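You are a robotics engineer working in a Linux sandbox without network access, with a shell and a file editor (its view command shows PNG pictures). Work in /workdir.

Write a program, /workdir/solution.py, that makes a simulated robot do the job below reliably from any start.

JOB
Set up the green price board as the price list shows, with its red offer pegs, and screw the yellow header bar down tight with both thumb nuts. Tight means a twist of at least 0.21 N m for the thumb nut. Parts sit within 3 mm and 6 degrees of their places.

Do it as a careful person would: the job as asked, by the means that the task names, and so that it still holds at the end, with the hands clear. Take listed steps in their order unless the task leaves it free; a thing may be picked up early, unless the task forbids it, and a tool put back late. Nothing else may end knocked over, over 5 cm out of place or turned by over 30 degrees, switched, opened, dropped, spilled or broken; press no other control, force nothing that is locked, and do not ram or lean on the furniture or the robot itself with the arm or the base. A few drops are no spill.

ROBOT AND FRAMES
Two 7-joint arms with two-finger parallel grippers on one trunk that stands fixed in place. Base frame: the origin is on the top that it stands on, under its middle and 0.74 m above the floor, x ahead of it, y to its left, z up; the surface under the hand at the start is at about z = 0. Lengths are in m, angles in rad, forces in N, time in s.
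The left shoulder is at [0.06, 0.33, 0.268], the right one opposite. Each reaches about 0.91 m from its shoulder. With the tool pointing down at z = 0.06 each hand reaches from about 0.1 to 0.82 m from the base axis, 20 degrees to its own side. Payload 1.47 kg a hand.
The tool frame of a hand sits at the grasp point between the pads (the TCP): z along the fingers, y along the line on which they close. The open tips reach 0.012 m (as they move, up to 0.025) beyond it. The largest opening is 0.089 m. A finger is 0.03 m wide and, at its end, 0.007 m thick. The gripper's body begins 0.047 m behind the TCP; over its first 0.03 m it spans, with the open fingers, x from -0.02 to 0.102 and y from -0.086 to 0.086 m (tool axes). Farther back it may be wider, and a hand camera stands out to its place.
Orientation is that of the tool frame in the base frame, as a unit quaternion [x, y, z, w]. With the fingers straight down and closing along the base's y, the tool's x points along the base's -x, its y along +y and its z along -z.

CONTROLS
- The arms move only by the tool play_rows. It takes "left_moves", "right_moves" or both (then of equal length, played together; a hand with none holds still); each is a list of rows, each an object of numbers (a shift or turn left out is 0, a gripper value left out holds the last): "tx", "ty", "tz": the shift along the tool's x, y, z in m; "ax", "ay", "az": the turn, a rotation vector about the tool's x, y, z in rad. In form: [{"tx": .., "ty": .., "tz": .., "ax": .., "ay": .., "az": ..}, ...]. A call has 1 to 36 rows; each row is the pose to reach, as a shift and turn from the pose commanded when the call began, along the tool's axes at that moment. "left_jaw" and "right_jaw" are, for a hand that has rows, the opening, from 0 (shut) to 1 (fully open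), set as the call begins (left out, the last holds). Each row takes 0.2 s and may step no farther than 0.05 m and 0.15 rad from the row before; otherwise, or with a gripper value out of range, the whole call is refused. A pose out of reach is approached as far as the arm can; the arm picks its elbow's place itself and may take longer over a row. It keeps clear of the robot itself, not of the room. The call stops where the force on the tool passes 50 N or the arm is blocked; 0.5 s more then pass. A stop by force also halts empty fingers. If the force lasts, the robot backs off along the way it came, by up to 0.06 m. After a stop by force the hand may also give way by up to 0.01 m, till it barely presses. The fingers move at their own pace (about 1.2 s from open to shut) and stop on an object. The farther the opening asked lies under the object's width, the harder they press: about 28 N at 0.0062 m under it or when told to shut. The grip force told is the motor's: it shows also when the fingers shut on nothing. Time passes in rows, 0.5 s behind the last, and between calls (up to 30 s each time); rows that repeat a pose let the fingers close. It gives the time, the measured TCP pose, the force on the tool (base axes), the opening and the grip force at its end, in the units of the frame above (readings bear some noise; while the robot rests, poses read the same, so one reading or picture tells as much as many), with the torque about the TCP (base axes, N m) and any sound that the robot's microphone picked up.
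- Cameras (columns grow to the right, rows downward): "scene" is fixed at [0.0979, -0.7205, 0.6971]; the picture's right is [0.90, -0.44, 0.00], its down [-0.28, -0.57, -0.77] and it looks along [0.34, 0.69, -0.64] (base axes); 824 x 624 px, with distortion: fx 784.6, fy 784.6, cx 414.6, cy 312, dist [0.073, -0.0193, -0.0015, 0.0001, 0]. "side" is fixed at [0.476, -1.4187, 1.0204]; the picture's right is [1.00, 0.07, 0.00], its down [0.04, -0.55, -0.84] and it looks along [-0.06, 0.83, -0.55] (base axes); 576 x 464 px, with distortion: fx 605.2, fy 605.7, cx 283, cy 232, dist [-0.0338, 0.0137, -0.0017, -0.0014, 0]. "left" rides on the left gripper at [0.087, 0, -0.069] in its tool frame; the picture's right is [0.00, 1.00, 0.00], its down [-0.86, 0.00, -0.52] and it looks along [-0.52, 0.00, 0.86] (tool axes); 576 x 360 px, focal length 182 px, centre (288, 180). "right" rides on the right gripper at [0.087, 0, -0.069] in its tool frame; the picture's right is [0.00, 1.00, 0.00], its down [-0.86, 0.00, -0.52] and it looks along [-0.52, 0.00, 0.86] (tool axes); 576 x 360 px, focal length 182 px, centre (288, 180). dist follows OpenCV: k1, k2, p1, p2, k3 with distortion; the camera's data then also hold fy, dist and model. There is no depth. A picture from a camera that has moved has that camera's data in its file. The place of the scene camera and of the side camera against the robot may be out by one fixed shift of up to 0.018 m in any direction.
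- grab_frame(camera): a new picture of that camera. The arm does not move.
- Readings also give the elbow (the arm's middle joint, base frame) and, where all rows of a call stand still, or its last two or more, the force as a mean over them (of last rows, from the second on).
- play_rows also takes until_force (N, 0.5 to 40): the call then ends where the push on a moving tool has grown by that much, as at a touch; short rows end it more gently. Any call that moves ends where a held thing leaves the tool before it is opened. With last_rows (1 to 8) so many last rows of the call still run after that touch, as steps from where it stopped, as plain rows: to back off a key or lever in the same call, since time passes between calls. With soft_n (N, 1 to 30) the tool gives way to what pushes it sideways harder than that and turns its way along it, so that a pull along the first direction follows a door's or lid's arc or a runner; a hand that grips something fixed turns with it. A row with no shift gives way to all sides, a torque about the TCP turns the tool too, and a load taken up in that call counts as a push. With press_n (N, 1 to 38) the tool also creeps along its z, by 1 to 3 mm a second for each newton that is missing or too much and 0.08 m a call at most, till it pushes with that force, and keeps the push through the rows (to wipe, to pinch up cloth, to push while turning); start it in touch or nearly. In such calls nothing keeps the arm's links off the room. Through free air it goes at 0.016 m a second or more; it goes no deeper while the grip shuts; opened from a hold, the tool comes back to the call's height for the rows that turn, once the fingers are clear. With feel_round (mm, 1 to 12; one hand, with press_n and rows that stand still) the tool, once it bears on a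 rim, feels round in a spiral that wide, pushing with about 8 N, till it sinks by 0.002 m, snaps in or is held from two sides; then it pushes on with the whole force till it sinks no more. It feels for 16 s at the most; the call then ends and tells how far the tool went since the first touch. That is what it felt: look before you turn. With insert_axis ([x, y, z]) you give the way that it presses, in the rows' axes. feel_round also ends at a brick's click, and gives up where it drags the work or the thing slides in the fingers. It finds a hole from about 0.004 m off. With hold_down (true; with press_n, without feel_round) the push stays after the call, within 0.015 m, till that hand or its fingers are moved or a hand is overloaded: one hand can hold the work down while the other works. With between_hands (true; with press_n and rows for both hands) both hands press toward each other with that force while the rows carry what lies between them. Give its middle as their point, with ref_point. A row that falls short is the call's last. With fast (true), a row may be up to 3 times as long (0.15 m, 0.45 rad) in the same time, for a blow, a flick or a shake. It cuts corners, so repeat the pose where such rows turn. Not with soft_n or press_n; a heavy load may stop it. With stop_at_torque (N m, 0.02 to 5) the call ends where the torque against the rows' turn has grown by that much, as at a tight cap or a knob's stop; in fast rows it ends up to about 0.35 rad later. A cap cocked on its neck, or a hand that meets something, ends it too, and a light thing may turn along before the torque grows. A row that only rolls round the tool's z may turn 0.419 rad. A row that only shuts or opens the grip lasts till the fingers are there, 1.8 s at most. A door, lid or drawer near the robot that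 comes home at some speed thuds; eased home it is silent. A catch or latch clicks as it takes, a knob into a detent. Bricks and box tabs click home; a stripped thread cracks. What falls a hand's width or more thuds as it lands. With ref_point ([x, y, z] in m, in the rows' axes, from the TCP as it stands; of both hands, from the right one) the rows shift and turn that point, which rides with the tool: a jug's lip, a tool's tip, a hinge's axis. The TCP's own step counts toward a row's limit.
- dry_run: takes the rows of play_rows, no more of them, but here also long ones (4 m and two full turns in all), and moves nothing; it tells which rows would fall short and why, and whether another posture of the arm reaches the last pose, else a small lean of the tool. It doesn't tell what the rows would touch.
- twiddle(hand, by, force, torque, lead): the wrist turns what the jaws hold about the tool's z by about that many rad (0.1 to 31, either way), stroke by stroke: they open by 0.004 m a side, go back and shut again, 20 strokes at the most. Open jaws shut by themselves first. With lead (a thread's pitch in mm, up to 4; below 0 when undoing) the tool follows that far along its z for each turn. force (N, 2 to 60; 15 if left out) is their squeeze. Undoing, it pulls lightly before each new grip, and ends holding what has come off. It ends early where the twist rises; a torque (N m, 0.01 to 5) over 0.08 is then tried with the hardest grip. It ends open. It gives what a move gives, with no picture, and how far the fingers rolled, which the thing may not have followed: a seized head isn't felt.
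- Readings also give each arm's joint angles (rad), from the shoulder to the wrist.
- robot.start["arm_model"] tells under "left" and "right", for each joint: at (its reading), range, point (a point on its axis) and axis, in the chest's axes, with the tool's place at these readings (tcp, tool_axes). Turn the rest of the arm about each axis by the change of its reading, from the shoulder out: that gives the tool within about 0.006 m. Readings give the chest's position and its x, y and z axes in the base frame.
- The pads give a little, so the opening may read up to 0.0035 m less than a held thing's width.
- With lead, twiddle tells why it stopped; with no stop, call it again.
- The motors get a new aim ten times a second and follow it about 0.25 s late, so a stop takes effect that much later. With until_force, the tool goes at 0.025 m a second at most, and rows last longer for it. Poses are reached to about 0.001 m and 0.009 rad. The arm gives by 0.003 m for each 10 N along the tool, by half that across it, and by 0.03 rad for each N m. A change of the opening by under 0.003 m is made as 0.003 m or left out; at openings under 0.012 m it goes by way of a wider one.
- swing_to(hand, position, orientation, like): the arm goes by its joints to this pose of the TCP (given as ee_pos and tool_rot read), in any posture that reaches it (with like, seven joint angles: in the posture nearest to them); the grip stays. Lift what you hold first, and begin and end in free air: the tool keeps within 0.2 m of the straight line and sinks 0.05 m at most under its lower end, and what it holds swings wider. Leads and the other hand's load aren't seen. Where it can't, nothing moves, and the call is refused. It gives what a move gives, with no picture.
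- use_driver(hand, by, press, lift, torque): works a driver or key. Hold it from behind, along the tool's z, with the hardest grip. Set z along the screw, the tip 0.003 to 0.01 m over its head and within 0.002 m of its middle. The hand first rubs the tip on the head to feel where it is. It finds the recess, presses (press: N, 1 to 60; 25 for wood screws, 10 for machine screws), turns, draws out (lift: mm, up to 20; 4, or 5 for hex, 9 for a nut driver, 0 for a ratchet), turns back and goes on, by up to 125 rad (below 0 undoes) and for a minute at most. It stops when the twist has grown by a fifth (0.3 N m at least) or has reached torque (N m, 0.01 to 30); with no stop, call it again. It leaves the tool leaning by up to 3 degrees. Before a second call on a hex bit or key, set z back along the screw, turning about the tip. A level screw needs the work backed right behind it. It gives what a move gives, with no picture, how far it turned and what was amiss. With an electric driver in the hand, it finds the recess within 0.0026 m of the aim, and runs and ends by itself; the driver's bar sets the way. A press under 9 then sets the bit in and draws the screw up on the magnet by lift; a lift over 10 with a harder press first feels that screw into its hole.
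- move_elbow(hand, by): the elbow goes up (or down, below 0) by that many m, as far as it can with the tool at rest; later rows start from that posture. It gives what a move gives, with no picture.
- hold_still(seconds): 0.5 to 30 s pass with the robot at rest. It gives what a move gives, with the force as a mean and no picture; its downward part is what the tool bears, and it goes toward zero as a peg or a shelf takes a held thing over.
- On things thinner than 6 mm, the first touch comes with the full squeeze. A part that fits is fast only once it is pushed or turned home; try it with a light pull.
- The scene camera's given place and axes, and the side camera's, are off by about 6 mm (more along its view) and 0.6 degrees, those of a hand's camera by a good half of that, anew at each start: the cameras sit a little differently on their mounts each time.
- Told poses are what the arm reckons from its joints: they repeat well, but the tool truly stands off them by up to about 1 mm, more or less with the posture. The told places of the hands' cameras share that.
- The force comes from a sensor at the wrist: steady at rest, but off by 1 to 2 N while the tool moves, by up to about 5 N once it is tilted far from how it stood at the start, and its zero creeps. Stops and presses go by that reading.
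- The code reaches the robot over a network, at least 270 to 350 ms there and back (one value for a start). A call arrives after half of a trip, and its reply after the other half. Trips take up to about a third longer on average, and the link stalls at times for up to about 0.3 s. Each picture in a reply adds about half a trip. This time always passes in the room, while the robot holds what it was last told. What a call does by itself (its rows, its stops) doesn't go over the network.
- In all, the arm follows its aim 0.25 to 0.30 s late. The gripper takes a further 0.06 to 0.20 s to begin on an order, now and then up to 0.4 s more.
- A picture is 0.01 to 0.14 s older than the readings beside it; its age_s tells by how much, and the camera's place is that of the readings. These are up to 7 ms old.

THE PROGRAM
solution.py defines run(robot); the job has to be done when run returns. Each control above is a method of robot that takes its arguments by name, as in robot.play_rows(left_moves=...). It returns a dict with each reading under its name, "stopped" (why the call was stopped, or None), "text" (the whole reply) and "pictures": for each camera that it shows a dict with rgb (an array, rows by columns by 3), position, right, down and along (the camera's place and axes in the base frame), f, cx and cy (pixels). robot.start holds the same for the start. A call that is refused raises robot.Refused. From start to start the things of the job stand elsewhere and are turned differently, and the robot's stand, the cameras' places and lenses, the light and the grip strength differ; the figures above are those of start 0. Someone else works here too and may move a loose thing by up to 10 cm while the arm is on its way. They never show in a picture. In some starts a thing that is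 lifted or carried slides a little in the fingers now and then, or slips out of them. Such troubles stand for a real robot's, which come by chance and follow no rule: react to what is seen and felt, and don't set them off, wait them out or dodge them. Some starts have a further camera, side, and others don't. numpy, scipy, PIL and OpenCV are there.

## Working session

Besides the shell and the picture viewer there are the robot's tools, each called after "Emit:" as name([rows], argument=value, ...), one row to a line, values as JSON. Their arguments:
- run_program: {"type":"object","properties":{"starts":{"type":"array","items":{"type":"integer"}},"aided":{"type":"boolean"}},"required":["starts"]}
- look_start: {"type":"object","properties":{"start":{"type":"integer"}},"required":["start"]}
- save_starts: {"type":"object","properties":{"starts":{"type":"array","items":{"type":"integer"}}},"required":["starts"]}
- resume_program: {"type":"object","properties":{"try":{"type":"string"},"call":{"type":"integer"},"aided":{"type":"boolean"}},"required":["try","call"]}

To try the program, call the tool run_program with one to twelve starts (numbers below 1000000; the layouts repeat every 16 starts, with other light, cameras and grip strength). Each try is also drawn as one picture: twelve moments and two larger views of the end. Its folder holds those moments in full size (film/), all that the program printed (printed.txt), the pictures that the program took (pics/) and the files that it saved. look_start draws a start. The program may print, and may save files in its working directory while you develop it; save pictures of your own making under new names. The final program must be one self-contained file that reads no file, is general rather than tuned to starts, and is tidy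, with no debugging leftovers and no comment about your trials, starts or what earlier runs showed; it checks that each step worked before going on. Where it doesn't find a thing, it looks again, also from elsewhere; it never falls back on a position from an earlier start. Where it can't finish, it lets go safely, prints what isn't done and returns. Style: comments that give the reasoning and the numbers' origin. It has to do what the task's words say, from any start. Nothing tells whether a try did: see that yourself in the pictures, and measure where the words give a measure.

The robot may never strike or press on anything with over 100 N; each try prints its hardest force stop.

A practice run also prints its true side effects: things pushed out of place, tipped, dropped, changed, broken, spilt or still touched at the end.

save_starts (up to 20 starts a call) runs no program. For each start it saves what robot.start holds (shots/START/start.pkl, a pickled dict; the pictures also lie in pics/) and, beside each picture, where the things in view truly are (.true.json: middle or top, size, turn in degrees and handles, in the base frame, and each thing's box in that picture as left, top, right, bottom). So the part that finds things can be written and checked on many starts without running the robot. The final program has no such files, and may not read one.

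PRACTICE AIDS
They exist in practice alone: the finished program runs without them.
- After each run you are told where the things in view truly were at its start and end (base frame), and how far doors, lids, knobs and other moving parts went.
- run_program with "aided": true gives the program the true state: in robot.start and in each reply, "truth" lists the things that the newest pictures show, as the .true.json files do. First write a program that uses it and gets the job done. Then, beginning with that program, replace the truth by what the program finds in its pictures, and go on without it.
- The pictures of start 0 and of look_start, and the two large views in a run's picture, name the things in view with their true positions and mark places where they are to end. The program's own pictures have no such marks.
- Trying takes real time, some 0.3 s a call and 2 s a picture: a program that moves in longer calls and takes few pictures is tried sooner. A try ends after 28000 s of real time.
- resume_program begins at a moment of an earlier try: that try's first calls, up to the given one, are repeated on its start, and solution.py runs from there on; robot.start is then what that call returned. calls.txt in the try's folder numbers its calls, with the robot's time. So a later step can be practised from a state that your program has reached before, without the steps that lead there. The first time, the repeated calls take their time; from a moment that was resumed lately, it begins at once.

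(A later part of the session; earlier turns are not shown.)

```bash
cd /workdir && cut -c1-330 runs/008_start8/log.txt; tail -1 runs/008_start8/calls.txt
```

```text
 t 5.6 [330.2 -30.  169.9] F [-0.1, 0.1, -0.1] T [-0.02, -0.01, 0.0] w 0.0396 0.2 q7 -0.738 | None []
 t 16.1 [330.5 -30.2 169.7] F [-0.2, -0.2, 0.2] T [0.02, -0.03, 0.0] w 0.0396 0.1 q7 0.812 | None []
 t 20.3 [329.6 -30.  169.7] F [-0.5, 0.1, 0.3] T [-0.02, -0.06, 0.0] w 0.0396 0.0 q7 2.368 | None []
 t 23.9 [329.6 -30.1 169.6] F [-0.6, 0.0, 0.4] T [-0.01, -0.08, 0.01] w 0.0888 0.1 q7 2.368 | None []
pine t 36.5 [ 302.6 -154.5  100.1] F [-0.2, -0.4, 0.2] T [0.05, -0.02, 0.0] w 0.042 0.1 q7 -0.866 | None []
down t 40.5 [ 302.4 -154.3   35. ] F [-0.2, -0.2, 0.4] T [0.02, -0.02, -0.01] w 0.042 0.1 q7 -0.866 | None []
grip t 42.2 [ 302.3 -154.3   35.2] F [-0.2, -0.2, 0.5] T [0.01, -0.01, -0.01] w 0.03 27.4 q7 -0.866 | None []
up t 44.2 [ 302.1 -154.5  110.3] F [0.0, -0.4, -0.1] T [0.06, 0.0, 0.0] w 0.03 28.1 q7 -0.867 | None []
over t 47.6 [220.9  37.5 109.3] F [-0.2, 0.1, 0.2] T [-0.01, -0.02, 0.0] w 0.03 27.8 q7 -2.08 | None []
hover t 49.3 [221.1  37.   62.1] F [-0.2, -0.1, 0.0] T [0.01, -0.03, 0.0] w 0.03 27.5 q7 -2.061 | None []
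insert t 52.1 [221.1  37.2  53.2] F [0.1, 0.0, 1.0] T [-0.02, 0.03, 0.01] w 0.03 28.3 q7 -2.056 | stopped in row 7 (right hand): the force on the tool changed by as much as was asked; the commanded pose now lies on the row's line, as far along as the tool got ["stopped in row 7 (right hand): the force on the tool changed by as m
rest t 54.6 [221.   37.3  53.2] F [-0.1, 0.0, 0.8] T [-0.01, 0.01, 0.01] w 0.03 28.0 q7 -2.056 | None []
open t 56.4 [221.   37.2  53.1] F [-0.1, 0.3, 0.3] T [-0.04, 0.0, 0.01] w 0.0368 0.1 q7 -2.056 | None []
up t 57.7 [220.9  36.8 113.1] F [-0.5, -0.3, -0.4] T [0.03, -0.07, 0.0] w 0.0368 0.1 q7 -2.082 | None []
[{'name': 'pine name block', 'centre': [0.218, 0.037, 0.031], 'size': [0.056, 0.03, 0.032], 'yaw': 6.0, 'tilt': 8, 'foot_top_z': [0.011, 0.051]}]
peg t 62.3 [ 351.8 -217.6   99.6] F [0.0, 0.1, 0.3] T [-0.02, 0.0, 0.0] w 0.0341 0.1 q7 -1.203 | None []
down t 66.4 [ 351.  -217.6   34.4] F [-0.2, -0.2, 0.0] T [0.03, -0.02, 0.01] w 0.0341 0.0 q7 -1.208 | None []
grip t 68.0 [ 351.  -217.6   34.5] F [-0.2, -0.1, 0.2] T [0.01, -0.01, 0.0] w 0.0189 27.6 q7 -1.208 | None []
up t 70.2 [ 351.5 -217.5  109.9] F [-0.3, 0.0, 0.0] T [-0.01, -0.05, 0.01] w 0.0189 28.4 q7 -1.203 | None []
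over t 72.3 [375.1 -52.6 109.7] F [0.1, 0.4, 0.2] T [-0.07, 0.02, 0.01] w 0.0189 27.9 q7 -0.848 | None []
hover t 74.0 [374.2 -53.   61.7] F [-0.4, -0.1, -0.2] T [0.01, -0.05, 0.0] w 0.0189 28.3 q7 -0.819 | None []
insert t 77.5 [375.8 -52.5  45.5] F [0.9, -0.3, 1.0] T [0.05, -0.04, 0.0] w 0.0189 27.4 q7 -0.805 | stopped in row 11 (right hand): the force on the tool changed by as much as was asked; the commanded pose now lies on the row's line, as far along as the tool got ["stopped in row 11 (right hand): the force on the tool changed by 
rest t 78.6 [375.7 -52.6  45.6] F [2.5, 0.0, -0.4] T [0.06, -0.08, 0.0] w 0.0189 28.1 q7 -0.803 | None []
open t 80.6 [374.9 -52.9  45.5] F [0.1, -0.4, 0.4] T [0.05, 0.02, 0.0] w 0.0276 0.0 q7 -0.803 | None []
up t 81.9 [374.9 -52.7 106.1] F [-0.1, -0.3, 0.3] T [0.04, 0.0, 0.0] w 0.0276 0.1 q7 -0.845 | None []
[{'name': 'offer peg', 'centre': [0.068, -0.082, 0.012], 'size': [0.019, 0.019, 0.024], 'yaw': -153.0, 'tilt': 0, 'foot_top_z': [0.0, 0.024]}, {'name': 'offer peg', 'centre': [0.376, -0.052, 0.023], 'size': [0.019, 0.019, 0.024], 'yaw': -100.0, 'tilt': 0, 'foot_top_z': [0.011, 0.035]}]
bar t 88.2 [ 429.7 -242.2   99.7] F [-0.2, -0.4, 0.1] T [0.06, -0.02, 0.0] w 0.0416 0.1 q7 -1.431 | None []
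down t 92.5 [ 430.1 -242.3   27.7] F [-0.2, -0.1, 0.2] T [0.01, -0.03, 0.01] w 0.0416 0.0 q7 -1.44 | None []
grip t 94.2 [ 430.1 -242.2   28.1] F [-0.5, 0.0, 0.9] T [-0.15, -0.03, -0.03] w 0.03 28.0 q7 -1.44 | None []
up t 96.1 [ 429.6 -242.4  110. ] F [0.0, 0.1, -0.2] T [-0.04, 0.01, 0.01] w 0.03 27.7 q7 -1.431 | None []
over t 99.8 [276.7 108.2 109.8] F [0.1, -0.1, -0.3] T [0.02, 0.02, 0.0] w 0.03 28.1 q7 -2.028 | None []
hover t 101.2 [276.9 107.4  82.6] F [-0.4, -0.3, -0.5] T [0.04, -0.04, 0.0] w 0.03 27.8 q7 -2.002 | None []
insert t 105.7 [277.6 107.4  56. ] F [1.5, 0.5, -0.6] T [-0.04, -0.02, 0.01] w 0.03 27.9 q7 -1.972 | stopped in row 15 (right hand): the force on the tool changed by as much as was asked; the commanded pose now lies on the row's line, as far along as the tool got ["stopped in row 15 (right hand): the force on the tool changed by
rest t 106.8 [277.6 107.4  57. ] F [2.3, 0.3, -0.9] T [0.07, -0.06, 0.03] w 0.03 27.6 q7 -1.974 | None []
open t 108.8 [276.8 107.4  56.6] F [0.0, -0.3, -0.1] T [0.05, 0.0, 0.0] w 0.038 0.0 q7 -1.972 | None []
up t 110.0 [276.7 107.3 116.1] F [-0.3, 0.0, -0.1] T [-0.01, -0.04, 0.01] w 0.038 0.0 q7 -2.028 | None []
[{'name': 'header bar', 'centre': [0.277, 0.107, 0.034], 'size': [0.196, 0.03, 0.012], 'yaw': 5.0, 'tilt': 0, 'foot_top_z': [0.028, 0.04]}]
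nut t 118.2 [ 223.6 -268.2   99.7] F [0.2, 0.1, -0.1] T [-0.02, 0.04, 0.0] w 0.042 0.1 q7 2.0 | None []
down t 122.8 [ 223.6 -268.2   30.5] F [-0.4, 0.2, 0.2] T [-0.03, -0.05, 0.01] w 0.042 0.0 q7 2.398 | None []
grip t 124.4 [ 223.7 -268.3   30.6] F [-0.3, 0.0, 0.5] T [-0.02, -0.05, 0.0] w 0.0268 27.6 q7 2.398 | None []
up t 126.5 [ 223.  -268.   110.1] F [0.3, 0.1, -0.4] T [-0.02, 0.05, -0.01] w 0.0268 28.2 q7 2.224 | None []
over t 129.9 [197.4 100.4 110. ] F [-0.1, -0.1, -0.5] T [0.03, -0.02, 0.01] w 0.0268 28.6 q7 2.826 | None []
hover t 131.4 [197.1 100.3  85. ] F [-0.1, 0.2, -0.3] T [-0.03, -0.02, 0.01] w 0.0268 27.9 q7 2.813 | None []
insert t 134.8 [197.3 100.6  70.3] F [-0.1, 0.0, 0.8] T [-0.04, 0.02, 0.01] w 0.0268 27.6 q7 2.796 | stopped in row 10 (right hand): the force on the tool changed by as much as was asked; the commanded pose now lies on the row's line, as far along as the tool got ["stopped in row 10 (right hand): the force on the tool changed by
rest t 135.9 [197.4 100.6  70.3] F [0.0, 0.0, 0.5] T [-0.02, 0.05, 0.01] w 0.0268 28.0 q7 2.796 | None []
[]
74 136.2 s grab_frame
```

```bash
cd /workdir; ls; ls dev runs; cat dev/geo.py; cat dev/kin.py; cat dev/t_phys.py
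```

```text
dev
pics
runs
shots
solution.py
start0
view
dev:
explib.py
explib2.py
geo.py
kin.py
m2.py
m3.py
m4.py
m5.py
m_board.py
m_parts.py
meas.py
sheet.py
t_phys.py

runs:
002_start8
003_start8
004_start11
005_start8
006_start24
006_start8
007_start8
008_start8
import numpy as np, cv2, pickle
from scipy.spatial.transform import Rotation as Rot
class V:
    def __init__(s,p):
        s.rgb=p['rgb']; s.p=np.array(p['position'],float); R=np.array([p['right'],p['down'],p['along']],float).T
        u,_,vt=np.linalg.svd(R); s.R=u@vt; s.f=p['f']; s.c=np.array([p['cx']-.5,p['cy']-.5]); s.dist=p.get('dist'); s.raw=p
        if s.dist is not None:
            K=np.array([[s.f,0,s.c[0]],[0,p['fy'],s.c[1]],[0,0,1]]);K2=K.copy();K2[1,1]=s.f
            s.rgb=cv2.undistort(s.rgb,K,np.array(s.dist),None,K2)
    def proj(s,P):
        q=(np.asarray(P)-s.p)@s.R
        return q[...,:2]/q[...,2:]*s.f+s.c
    def ray(s,uv):
        uv=np.asarray(uv,float)
        return np.concatenate([(uv-s.c)/s.f,np.ones(uv.shape[:-1]+(1,))],-1)@s.R.T
    def plane(s,uv,z):
        d=s.ray(uv); return s.p+d*((z-s.p[2])/d[...,2:])
    def sample(s,P,interp=cv2.INTER_CUBIC):
        uv=s.proj(P).astype(np.float32); return cv2.remap(s.rgb,uv[...,0],uv[...,1],interp)
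def rz(a): return Rot.from_euler('z',a).as_matrix()
import numpy as np
from scipy.spatial.transform import Rotation as Rot
def skew(a): return np.array([[0,-a[2],a[1]],[a[2],0,-a[0]],[-a[1],a[0],0]])
class Arm:
    def __init__(s,start,h):
        m=start['arm_model'][h]; C=np.array(start['chest axes']).T; c=np.array(start['chest position'])
        s.at=np.array(m['at']); s.lim=np.array(m['range']); s.pt=np.array(m['point'])@C.T+c
        s.ax=np.array(m['axis'])@C.T; s.ax/=np.linalg.norm(s.ax,axis=1)[:,None]
        s.tcp=C@np.array(m['tcp'])+c; s.R0=Rot.from_matrix(C@np.array(m['tool_axes']).T).as_matrix()
        s.K=[skew(a) for a in s.ax]
    def fk(s,q):
        R=np.eye(3);t=np.zeros(3);P=[];A=[]
        for i in range(7):
            P.append(R@s.pt[i]+t);A.append(R@s.ax[i])
            d=q[i]-s.at[i];Q=np.eye(3)+np.sin(d)*s.K[i]+(1-np.cos(d))*s.K[i]@s.K[i]
            t=t+R@(s.pt[i]-Q@s.pt[i]);R=R@Q
        return R@s.tcp+t,R@s.R0,np.array(P),np.array(A)
    def ik(s,p,R,q):
        q=np.array(q,float); free=[0,1,3,4,5,6]
        for it in range(60):
            p1,R1,P,A=s.fk(q)
            e=np.r_[p-p1,0.3*Rot.from_matrix(R@R1.T).as_rotvec()]
            if np.linalg.norm(e)<1e-5: 
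                q=(q+np.pi)%(2*np.pi)-np.pi
                return q
            J=np.vstack([np.cross(A,p1-P).T,0.3*A.T])[:,free]
            d=J.T@np.linalg.solve(J@J.T+1e-5*np.eye(6),e); d*=min(1,0.5/np.abs(d).max())
            q[free]+=d
        return None
import numpy as np, pickle, time
from scipy.spatial.transform import Rotation as Rot
LOG=[]
class X:
    def __init__(s,robot):
        s.r=robot; s.last=robot.start; s.n=0; s.pics=[]
    def pose(s,h):
        return np.array(s.last[h+'_ee_pos']),Rot.from_quat(s.last[h+'_tool_rot']).as_matrix()
    def call(s,name,**k):
        t=time.time()
        r=getattr(s.r,name)(**k)
        if 'left_ee_pos' in r: s.last=r
        print(name,{a:(b if 'moves' not in a else len(b)) for a,b in k.items()},'->',r.get('clock'),r.get('stopped'),list(r.get('pictures',{})),'%.1fs'%(time.time()-t))
        return r
    def go(s,h,p,R,step=0.04,astep=0.14,**k):
        p0,R0=s.pose(h)
        d=R0.T@(np.array(p)-p0); w=Rot.from_matrix(R0.T@R).as_rotvec()
        n=int(max(1,np.ceil(np.linalg.norm(d)/step),np.ceil(np.linalg.norm(w)/astep)))
        rows=[dict(zip(['tx','ty','tz','ax','ay','az'],map(float,np.r_[d,w]*(i+1)/n))) for i in range(n)]
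        r=s.call('play_rows',**{h+'_moves':rows},**k)
        p1,R1=s.pose(h)
        print('   err',np.round((p1-p)*1000,1),np.round(Rot.from_matrix(R1.T@R).as_rotvec(),4),'q',r[h+'_joint angles'],'F',r[h+'_force'],r[h+'_opening'])
        return r
    def pic(s,c,tag=''):
        r=s.call('grab_frame',camera=c)
        p=dict(r['pictures'][c]); p['cam']=c; p['tag']=tag
        p['read']={k:v for k,v in s.last.items() if k not in('pictures','text')}
        s.pics.append(p); return r
    def save(s):
        pickle.dump(s.pics,open('pics.pkl','wb'))
def down(yaw,tilt=0.0):
    return Rot.from_euler('z',yaw).as_matrix()@np.diag([-1.,1,-1])@Rot.from_euler('y',tilt).as_matrix()
import numpy as np
from scipy.spatial.transform import Rotation as Rot
def skew(a): return np.array([[0,-a[2],a[1]],[a[2],0,-a[0]],[-a[1],a[0],0]])
class Arm:
    def __init__(s,start,h):
        m=start['arm_model'][h]; C=np.array(start['chest axes']).T; c=np.array(start['chest position'])
        s.at=np.array(m['at']); s.lim=np.array(m['range']); s.pt=np.array(m['point'])@C.T+c
        s.ax=np.array(m['axis'])@C.T; s.ax/=np.linalg.norm(s.ax,axis=1)[:,None]
        s.tcp=C@np.array(m['tcp'])+c; s.R0=Rot.from_matrix(C@np.array(m['tool_axes']).T).as_matrix()
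        s.K=[skew(a) for a in s.ax]
    def fk(s,q):
        R=np.eye(3);t=np.zeros(3);P=[];A=[]
        for i in range(7):
            P.append(R@s.pt[i]+t);A.append(R@s.ax[i])
            d=q[i]-s.at[i];Q=np.eye(3)+np.sin(d)*s.K[i]+(1-np.cos(d))*s.K[i]@s.K[i]
            t=t+R@(s.pt[i]-Q@s.pt[i]);R=R@Q
        return R@s.tcp+t,R@s.R0,np.array(P),np.array(A)
    def ik(s,p,R,q):
        q=np.array(q,float); free=[0,1,3,4,5,6]
        for it in range(60):
            p1,R1,P,A=s.fk(q)
            e=np.r_[p-p1,0.3*Rot.from_matrix(R@R1.T).as_rotvec()]
            if np.linalg.norm(e)<1e-5: 
                q=(q+np.pi)%(2*np.pi)-np.pi
                return q
            J=np.vstack([np.cross(A,p1-P).T,0.3*A.T])[:,free]
            d=J.T@np.linalg.solve(J@J.T+1e-5*np.eye(6),e); d*=min(1,0.5/np.abs(d).max())
            q[free]+=d
        return None
import builtins
_LOG=open('log.txt','w')
def print(*a,**k): builtins.print(*a,file=_LOG,flush=True)
class Y(X):
    def __init__(s,robot,model=None):
        X.__init__(s,robot); s.A={h:Arm(model or robot.start,h) for h in('left','right')}; s.cmd={h:s.pose(h) for h in s.A}
    def call(s,name,**k):
        r=getattr(s.r,name)(**k)
        if 'left_ee_pos' in r: s.last=r
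        return r
    def show(s,h,r,tag):
        print(tag,'t',r['clock'],np.round(np.array(r[h+'_ee_pos'])*1000,1),'F',r[h+'_force'],'T',r[h+'_ft_torque'],'w',r[h+'_opening'],r[h+'_finger_force'],'q7',r[h+'_joint angles'][6],'|',r['stopped'],[l for l in r['text'].split('\n') if not l.startswith(('left_','right_','chest','clock','left joints','right joints'))])
    def swing(s,h,p,R):
        p=np.array(p,float); A=s.A[h]; S=A.pt[0]; az=np.arctan2(p[1]-S[1],p[0]-S[0])*(1 if h=='right' else -1)
        q=A.ik(p,R,[az,0.1,0,2.1,0,1.0,0])
        r=s.call('swing_to',hand=h,position=list(map(float,p)),orientation=list(map(float,Rot.from_matrix(R).as_quat())),like=list(map(float,np.clip(q,-3,3)))); s.cmd[h]=(p,R)
    def to(s,h,p,R=None,step=0.03,astep=0.14,still=0,w=None,tag='',**k):
        p0,R0=s.cmd[h]; R=R0 if R is None else R; p=np.array(p,float)
        d=R0.T@(p-p0); a=Rot.from_matrix(R0.T@R).as_rotvec()
        n=int(max(1,np.ceil(np.linalg.norm(d)/step),np.ceil(np.linalg.norm(a)/astep)))
        rows=[dict(zip(['tx','ty','tz','ax','ay','az'],map(float,np.r_[d,a]*min(1,(i+1)/n)))) for i in range(n+still)]
        if w is not None: k[h+'_jaw']=w/0.089
        r=s.call('play_rows',**{h+'_moves':rows},**k); s.cmd[h]=(p,R)
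        if r['stopped']: s.cmd[h]=(s.pose(h)[0],R)
        s.show(h,r,tag); return r
    def dz(s,h,d,**k): return s.to(h,s.cmd[h][0]+[0,0,d],**k)
def run(robot):
    x=Y(robot); h='right'
    try: go(x,h,robot)
    finally: x.save()
def go(x,h,robot):
    x.swing('right',[0.33,-0.03,0.17],down(-1.57)); x.dz(h,0,w=0.04,still=3)
    x.swing('left',[0.33,0.15,0.14],down(-1.57,-0.9)); x.call('hold_still',seconds=0.5); x.pic('left','grip')
    x.to(h,x.cmd[h][0],down(-3.14),still=2); x.pic('left','grip')
    x.to(h,x.cmd[h][0],down(1.57),still=2); x.pic('left','grip')
    x.dz(h,0,w=0.089,still=6); x.pic('left','grip')
    x.swing('left',[0.25,0.50,0.33],down(1.57))
    B=np.array([.28477,.02108,0]); ba=np.radians(5.33); Q=Rot.from_euler('z',ba).as_matrix()
    def carry(name,xy,yaw,z,w,tgt,tyaw,zt):
        x.swing(h,[*xy,0.10],down(yaw)); x.dz(h,0,w=w,still=5,tag=name); x.pic(h,name+' pre')
        x.to(h,[*xy,z],until_force=6,tag='down')
        x.dz(h,0,w=0,tag='grip'); x.pic(h,name+' grip')
        x.to(h,[*xy,0.11],tag='up'); 
        t=Q@np.array([*tgt,0])+B
        x.to(h,[t[0],t[1],0.11],down(tyaw),tag='over')
        x.to(h,[t[0],t[1],zt],still=2,tag='hover'); x.pic(h,name+' hover')
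    carry('pine',[.3025,-.15415],-1.6508,0.035,0.042,[-.062,.022],ba,0.062)
    x.dz(h,-0.022,step=0.002,until_force=4,tag='insert'); x.call('hold_still',seconds=0.5); x.dz(h,0,tag='rest'); x.pic(h,'pine in')
    x.dz(h,0,w=0.037,tag='open'); x.dz(h,0.06,tag='up'); x.pic(h,'pine out'); print([t for t in x.last['truth'] if 'pine' in t['name']])
    carry('peg',[.35158,-.21733],-1.57,0.0345,0.034,[.083,-.082],-1.57,0.062)
    x.dz(h,-0.022,step=0.002,until_force=4,tag='insert'); x.dz(h,0,tag='rest'); x.pic(h,'peg in')
    x.dz(h,0,w=0.027,tag='open'); x.dz(h,0.06,tag='up'); x.pic(h,'peg out'); print([t for t in x.last['truth'] if 'peg' in t['name']])
    carry('bar',[.43008,-.242],-1.4711,0.028,0.042,[0,.087],ba,0.083)
    x.dz(h,-0.04,step=0.002,until_force=4,tag='insert'); x.dz(h,0,tag='rest'); x.pic(h,'bar in')
    x.dz(h,0,w=0.038,tag='open'); x.dz(h,0.06,tag='up'); x.pic(h,'bar out'); print([t for t in x.last['truth'] if 'bar' in t['name']])
    carry('nut',[.22349,-.26862],-2.294-np.radians(15),0.030,0.042,[-.08,.087],-2.3,0.085)
    x.dz(h,-0.03,step=0.002,until_force=4,tag='insert'); x.dz(h,0,tag='rest'); x.pic(h,'nut in')
    print([t for t in x.last['truth'] if 'nut' in t['name']])
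```

```bash
cd /workdir; cat dev/meas.py; cat dev/m_board.py; cat dev/m_parts.py; cat dev/m2.py; cat dev/sheet.py
```

```text
import sys; sys.path.insert(0,'dev')
from geo import *
from sheet import sheet
from scipy.ndimage import map_coordinates, gaussian_filter
from scipy.optimize import least_squares
import copy
def samples(segs,n):
    A=segs[:,0];B=segs[:,1]
    idx=np.repeat(np.arange(len(segs)),n); t=np.concatenate([np.linspace(0.12,0.88,k) for k in n])
    return A[idx]+(B-A)[idx]*t[:,None],(B-A)[idx],idx
def fingers(v):
    g=v.rgb.max(2); m=(cv2.GaussianBlur(g,(0,0),1)<32).astype(np.uint8); m[:190]=0
    m=cv2.morphologyEx(m,cv2.MORPH_OPEN,np.ones((7,7),np.uint8)); m[325:]=1
    return cv2.dilate(m,np.ones((11,11),np.uint8))>0
def measure(v,P,T,rng,thr=4):
    uv=v.proj(P); t=v.proj(P+1e-4*T/np.linalg.norm(T,axis=1,keepdims=True))-uv; t/=np.linalg.norm(t,axis=1,keepdims=True); n=np.c_[t[:,1],-t[:,0]]
    s=np.arange(-rng-1,rng+1.01,0.25)
    if not hasattr(v,'F'): v.F=v.rgb.astype(np.float32); v.M=fingers(v)
    prof=0
    for a in(-1,0,1):
        G=(uv[:,None]+n[:,None]*s[None,:,None]+a*t[:,None]).astype(np.float32)
        prof=prof+cv2.remap(v.F,G[...,0],G[...,1],cv2.INTER_CUBIC)/3
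    g=np.linalg.norm(prof[:,4:]-prof[:,:-4],axis=2); s2=s[2:-2]
    pk=(g[:,1:-1]>=g[:,:-2])&(g[:,1:-1]>g[:,2:]); sc=np.where(pk,g[:,1:-1]*np.exp(-0.5*(s2[1:-1]/rng)**2),0)
    k=sc.argmax(1)+1; i=np.arange(len(k)); a,b,c=g[i,k-1],g[i,k],g[i,k+1]
    d=s2[k]+0.25*0.5*(a-c)/np.minimum(a-2*b+c,-1e-6)
    H,W=v.M.shape; ok=(uv[:,0]>4)&(uv[:,0]<W-5)&(uv[:,1]>4)&(uv[:,1]<H-5)&((P-v.p)@v.R[:,2]>0.02)
    ui=np.clip(uv,0,[W-1,H-1]).astype(int); ok&=~v.M[ui[:,1],ui[:,0]]&(sc.max(1)>thr)
    return uv+n*d[:,None],n,ok,b
def shifted(v,c):
    w=copy.copy(v); w.p=v.p+v.R@c[:3]; w.R=v.R@Rot.from_rotvec(c[3:6]).as_matrix(); return w
def overlay(v,segs,scale=3,crop=None):
    im=cv2.resize(cv2.cvtColor(v.rgb,cv2.COLOR_RGB2BGR),None,fx=scale,fy=scale,interpolation=cv2.INTER_CUBIC)
    for a,b in segs:
        if min((a-v.p)@v.R[:,2],(b-v.p)@v.R[:,2])<0.01: continue
        uv=((v.proj(np.array([a,b]))+.5)*scale-.5)*16; cv2.line(im,tuple(uv[0].astype(int)),tuple(uv[1].astype(int)),(255,0,255),1,cv2.LINE_AA,4)
    if crop is not None:
        c=((v.proj(crop[0])+.5)*scale).astype(int); r=crop[1]; im=cv2.copyMakeBorder(im,r,r,r,r,0)[max(c[1],0):c[1]+2*r,max(c[0],0):c[0]+2*r]
    return im
def rect(x,y,w,h,z):
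    c=np.array([[x-w/2,y-h/2,z],[x+w/2,y-h/2,z],[x+w/2,y+h/2,z],[x-w/2,y+h/2,z]]); return [(c[i],c[(i+1)%4]) for i in range(4)]
from meas import *
names='z W H y0 pitch ph nx nw dx dp dw px ps'.split()
d0=np.array([16,200,218,25,52,31.5,-61,57.5,-11,31,27.5,85,13])/1000
def board(d):
    z,W,H,y0,pitch,ph,nx,nw,dx,dp,dw,px,ps=d
    S=rect(0,0,0.2,0.218,z)
    for r in range(3):
        y=y0-r*pitch; S+=rect(nx,y,nw,ph,z)+rect(px,y,ps,ps,z)
        for k in range(3): S+=rect(dx+k*dp,y,dw,ph,z)
    return np.array(S)
for run in sys.argv[1:]:
  P=pickle.load(open(f'runs/{run}/pics.pkl','rb')); cal={}
  for h in('right','left'):
    vs=[V(p) for p in P if p['tag']=='board' and p['cam']==h]
    n=np.maximum(2,(np.linalg.norm(np.diff(board(d0),axis=1)[:,0],axis=1)/0.004).astype(int))
    x=np.r_[0.286,0.022,np.radians(5),np.zeros(6),d0,np.zeros(6*len(vs))]
    def pts(x):
        Pm,T,idx=samples(board(x[9:22]),n); R=rz(x[2]); return Pm@R.T+[x[0],x[1],0],T@R.T
    def cam(x,i): return shifted(vs[i],x[3:9]+x[22+6*i:28+6*i])
    for rng,sd in [(10,1e-6),(7,1e-6),(5,1e-6),(3,1e-6),(2,1e-3),(1.5,2e-3),(1.2,2e-3),(1.2,2e-3)]:
        Pw,T=pts(x); M=[measure(cam(x,i),Pw,T,rng) for i in range(len(vs))]
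        def res(x):
            Pw,T=pts(x); r=[((cam(x,i).proj(Pw)-m[0])*m[1]).sum(1)[m[2]] for i,m in enumerate(M)]
            r=np.concatenate(r); s=rng/4; r=np.sign(r)*s*np.sqrt(np.log1p((r/s)**2))
            return np.r_[r/0.5,(x[9:22]-d0)/np.r_[3e-3,np.full(12,sd)],x[22:]/np.tile([4e-4]*3+[1e-3]*3,len(vs))*3,x[3:9]/np.repeat([0.004,0.006],3)]
        x=least_squares(res,x,x_scale=1e-3,max_nfev=6).x
    print(run,h,'pose',np.round(x[:2]*1000,2),np.round(np.degrees(x[2]),2),'cam',np.round(x[3:9]*1000,2))
    print('   ',' '.join(f'{a}={b*1000:.2f}' for a,b in zip(names,x[9:22])),' per-view rms',np.round(x[22:].reshape(-1,6).std(0)*1000,2))
    cal[h]=x[3:9]; cal[h+'b']=x[:3]
  pickle.dump(cal,open(f'runs/{run}/cal.pkl','wb'))
R=rz(x[2]); cv2.imwrite('view/a.png',overlay(cam(x,1),board(x[9:22])@R.T+[x[0],x[1],0]))
from meas import *
def load(run):
    P=pickle.load(open(f'runs/{run}/pics.pkl','rb')); cal=pickle.load(open(f'runs/{run}/cal.pkl','rb'))
    return [shifted(V(p),cal[p['cam']]) if p['cam'] in cal else V(p) for p in P],cal
def crop(v,c,r,out=300):
    uv=v.proj(np.array(c)); d=(np.array(c)-v.p)@v.R[:,2]; rp=r/d*v.f; s=out/2/rp
    M=np.array([[s,0,out/2-uv[0]*s],[0,s,out/2-uv[1]*s]])
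    return cv2.warpAffine(cv2.cvtColor(v.rgb,cv2.COLOR_RGB2BGR),M,(out,out),flags=cv2.INTER_CUBIC)
def good(v,c,m=25):
    uv=v.proj(np.array(c)); d=(np.array(c)-v.p)@v.R[:,2]
    if not(d>0.03 and m<uv[0]<v.rgb.shape[1]-m and m<uv[1]<v.rgb.shape[0]-m): return False
    if not hasattr(v,'M'): v.F=v.rgb.astype(np.float32); v.M=fingers(v)
    return not v.M[int(uv[1])-8:int(uv[1])+8,int(uv[0])-8:int(uv[0])+8].any()
if __name__=='__main__':
    ims=[]
    vs=load('006_start8')[0]+load('006_start24')[0]; vs=[v for v in vs if v.dist is None]
    b=rz(np.radians(5.3))
    for c,r in([[0.353,-0.217,0.012],0.022],[[0.068,-0.082,0.012],0.022],[[0.225,-0.269,0.008],0.026],[b@[-0.08,0.088,0.03]+[0.2855,0.022,0],0.024]):
        g=[v for v in vs if good(v,c)]
        g.sort(key=lambda v:((np.array(c)-v.p)@v.R[:,2])*(0.1+(v.p[2]-c[2])/np.linalg.norm(v.p-c))**2)
        ims+=[crop(v,c,r) for v in g[:6]]
    sheet(ims,'view/a.png',6)
from m_parts import *
def prism_edges(bot,top,cam,smooth=False):
    n=len(bot); S=[]; c=(bot.mean(0)+top.mean(0))/2
    def front(a,b,d):
        N=np.cross(b-a,d-a); N*=np.sign(N@(a-c)); return N@(cam-a)>0
    side=[front(bot[i],bot[(i+1)%n],top[i]) for i in range(n)]; ft=front(top[0],top[1],top[2])
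    for i in range(n):
        j=(i+1)%n
        S+=[(top[i],top[j],ft or side[i]),(bot[i],bot[j],side[i]),(bot[i],top[i],(side[i]!=side[i-1]) if smooth else (side[i] or side[i-1]))]
    return S
def ring(x,y,r,z,n=24,ph=0):
    a=ph+np.arange(n)*2*np.pi/n; return np.c_[x+r*np.cos(a),y+r*np.sin(a),np.full(n,z)]
def loop(P): return [(P[i],P[(i+1)%len(P)],True) for i in range(len(P))]
def fit(name,model,x0,vs,c,step=0.002,rngs=(4,3,2,1.5,1.2),show=0.03,nv=8):
    g=[v for v in vs if good(v,c)]; g.sort(key=lambda v:np.linalg.norm(v.p-c)); g=g[:nv]
    x=np.r_[x0,np.zeros(2*len(g))]; k=len(x0)
    def cam(x,i): return shifted(g[i],np.r_[x[k+2*i:k+2*i+2],0,0,0,0])
    for rng in rngs:
        M=[]
        for i,v in enumerate(g):
            S=model(x[:k],v.p); vis=np.array([s[2] for s in S]); seg=np.array([s[:2] for s in S])[vis]
            n=np.maximum(1,(np.linalg.norm(seg[:,1]-seg[:,0],axis=1)/step).astype(int)); P,T,_=samples(seg,n)
            M.append((vis,n,measure(cam(x,i),P,T,rng,8)))
        def res(x):
            seg=np.array([s[:2] for s in model(x[:k],g[0].p)])
            r=np.concatenate([((cam(x,i).proj(samples(seg[vis],n)[0])-m[0])*m[1]).sum(1)[m[2]] for i,(vis,n,m) in enumerate(M)])
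            s=rng/3; r=np.sign(r)*s*np.sqrt(np.log1p((r/s)**2))
            return np.r_[r/0.5,x[k:]/1e-4,(x[:k]-x0)/0.05]
        x=least_squares(res,x,x_scale=1e-3,max_nfev=4).x
    print(name,np.round(x[:k]*1000,2))
    v=cam(x,0); d=(c-v.p)@v.R[:,2]; sc=max(1,int(150/(show/d*v.f)))
    ims.append(overlay(v,[s[:2] for s in model(x[:k],v.p) if s[2]],sc,(c,150)))
    return x[:k]
def wedge(x,cam):
    X,Y,yaw,w,d,h0,h1=x; R=rz(yaw)
    b=np.array([[-w,-d,0],[w,-d,0],[w,d,0],[-w,d,0]])/2; t=b+np.c_[[0]*4,[0]*4,[h0,h0,h1,h1]]
    return prism_edges(b@R.T+[X,Y,0],t@R.T+[X,Y,0],cam)
ims=[]
if __name__=='__main__':
  for run in('006_start8','006_start24'):
    vs,cal=load(run); R=[v for v in vs if v.raw['cam']=='right']; L=[v for v in vs if v.raw['cam']=='left']
    fit('pine',wedge,np.r_[.304,-.154,np.radians(-95),.056,.03,.018,.032],R,np.array([.304,-.154,.02]),show=0.04)
    fit('two',wedge,np.r_[.314,.354,np.radians(-58),.026,.03,.018,.032],L,np.array([.314,.354,.02]))
    fit('nut',lambda x,c:prism_edges(ring(x[0],x[1],x[2],0,12,x[5]),ring(x[0],x[1],x[2],x[3],12,x[5]),c,True)+loop(ring(x[0],x[1],x[4],x[3],12)),np.r_[.225,-.269,.015,.016,.004,np.radians(-131)],R,np.array([.225,-.269,.01]))
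    def peg(x,c):
        S=prism_edges(ring(x[0],x[1],x[2],x[4]),ring(x[0],x[1],x[2],x[3]),c,True)
        low=(c[2]-0.007)/np.hypot(c[0]-x[0],c[1]-x[1])<1.0
        return S+[(a,b,v and low and a[2]==0 and b[2]==0) for a,b,v in prism_edges(ring(x[0],x[1],x[5],0),ring(x[0],x[1],x[5],x[4]),c,True)]
    fit('peg',peg,np.r_[.353,-.217,.0095,.024,.007,.006],R,np.array([.353,-.217,.012]),nv=12)
    def bar(x,c):
        X,Y,yaw,w,d,h,hx,hr=x; Q=rz(yaw); b=np.array([[-w,-d,0],[w,-d,0],[w,d,0],[-w,d,0]])/2; o=np.array([X,Y,0])
        return prism_edges(b@Q.T+o,(b+[0,0,h])@Q.T+o,c)+loop(ring(hx,0,hr,h,12)@Q.T+o)+loop(ring(-hx,0,hr,h,12)@Q.T+o)
    fit('bar',bar,np.r_[.432,-.242,np.radians(-84),.196,.03,.012,.08,.0047],R,np.array([.424,-.165,.012]),step=0.004)
    for h,G in(('right',R),('left',L)):
      bx,by,ba=cal[h+'b']; Q=rz(ba); o=np.array([bx,by,0])
      for sx in(-1,1):
        fit('stud '+h,lambda x,c:[(a,b,v and b[2]>0.03) for a,b,v in prism_edges(ring(x[0],x[1],x[2],.026,16)@Q.T+o,ring(x[0],x[1],x[2],x[3],16)@Q.T+o,c,True)],np.r_[sx*.08,.089,.004,.045],G,Q@[sx*.08,.089,.035]+o,show=0.02,nv=6)
  sheet(ims,'view/a.png',6)
import sys,cv2,numpy as np
def sheet(paths,out,cols=2,scale=1.0,label=True):
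    ims=[cv2.imread(p) if isinstance(p,str) else p for p in paths]
    ims=[cv2.resize(i,None,fx=scale,fy=scale,interpolation=cv2.INTER_CUBIC if scale>1 else cv2.INTER_AREA) for i in ims]
    h=max(i.shape[0] for i in ims);w=max(i.shape[1] for i in ims)
    rows=(len(ims)+cols-1)//cols
    S=np.zeros((rows*h,cols*w,3),np.uint8)
    for k,i in enumerate(ims):
        i=i.copy()
        if label and isinstance(paths[k],str): cv2.putText(i,paths[k][-40:],(3,14),0,0.45,(0,255,255),1)
        S[k//cols*h:k//cols*h+i.shape[0],k%cols*w:k%cols*w+i.shape[1]]=i
    cv2.imwrite(out,S)
if __name__=='__main__':
    sheet(sys.argv[4:],sys.argv[1],int(sys.argv[2]),float(sys.argv[3]))
```

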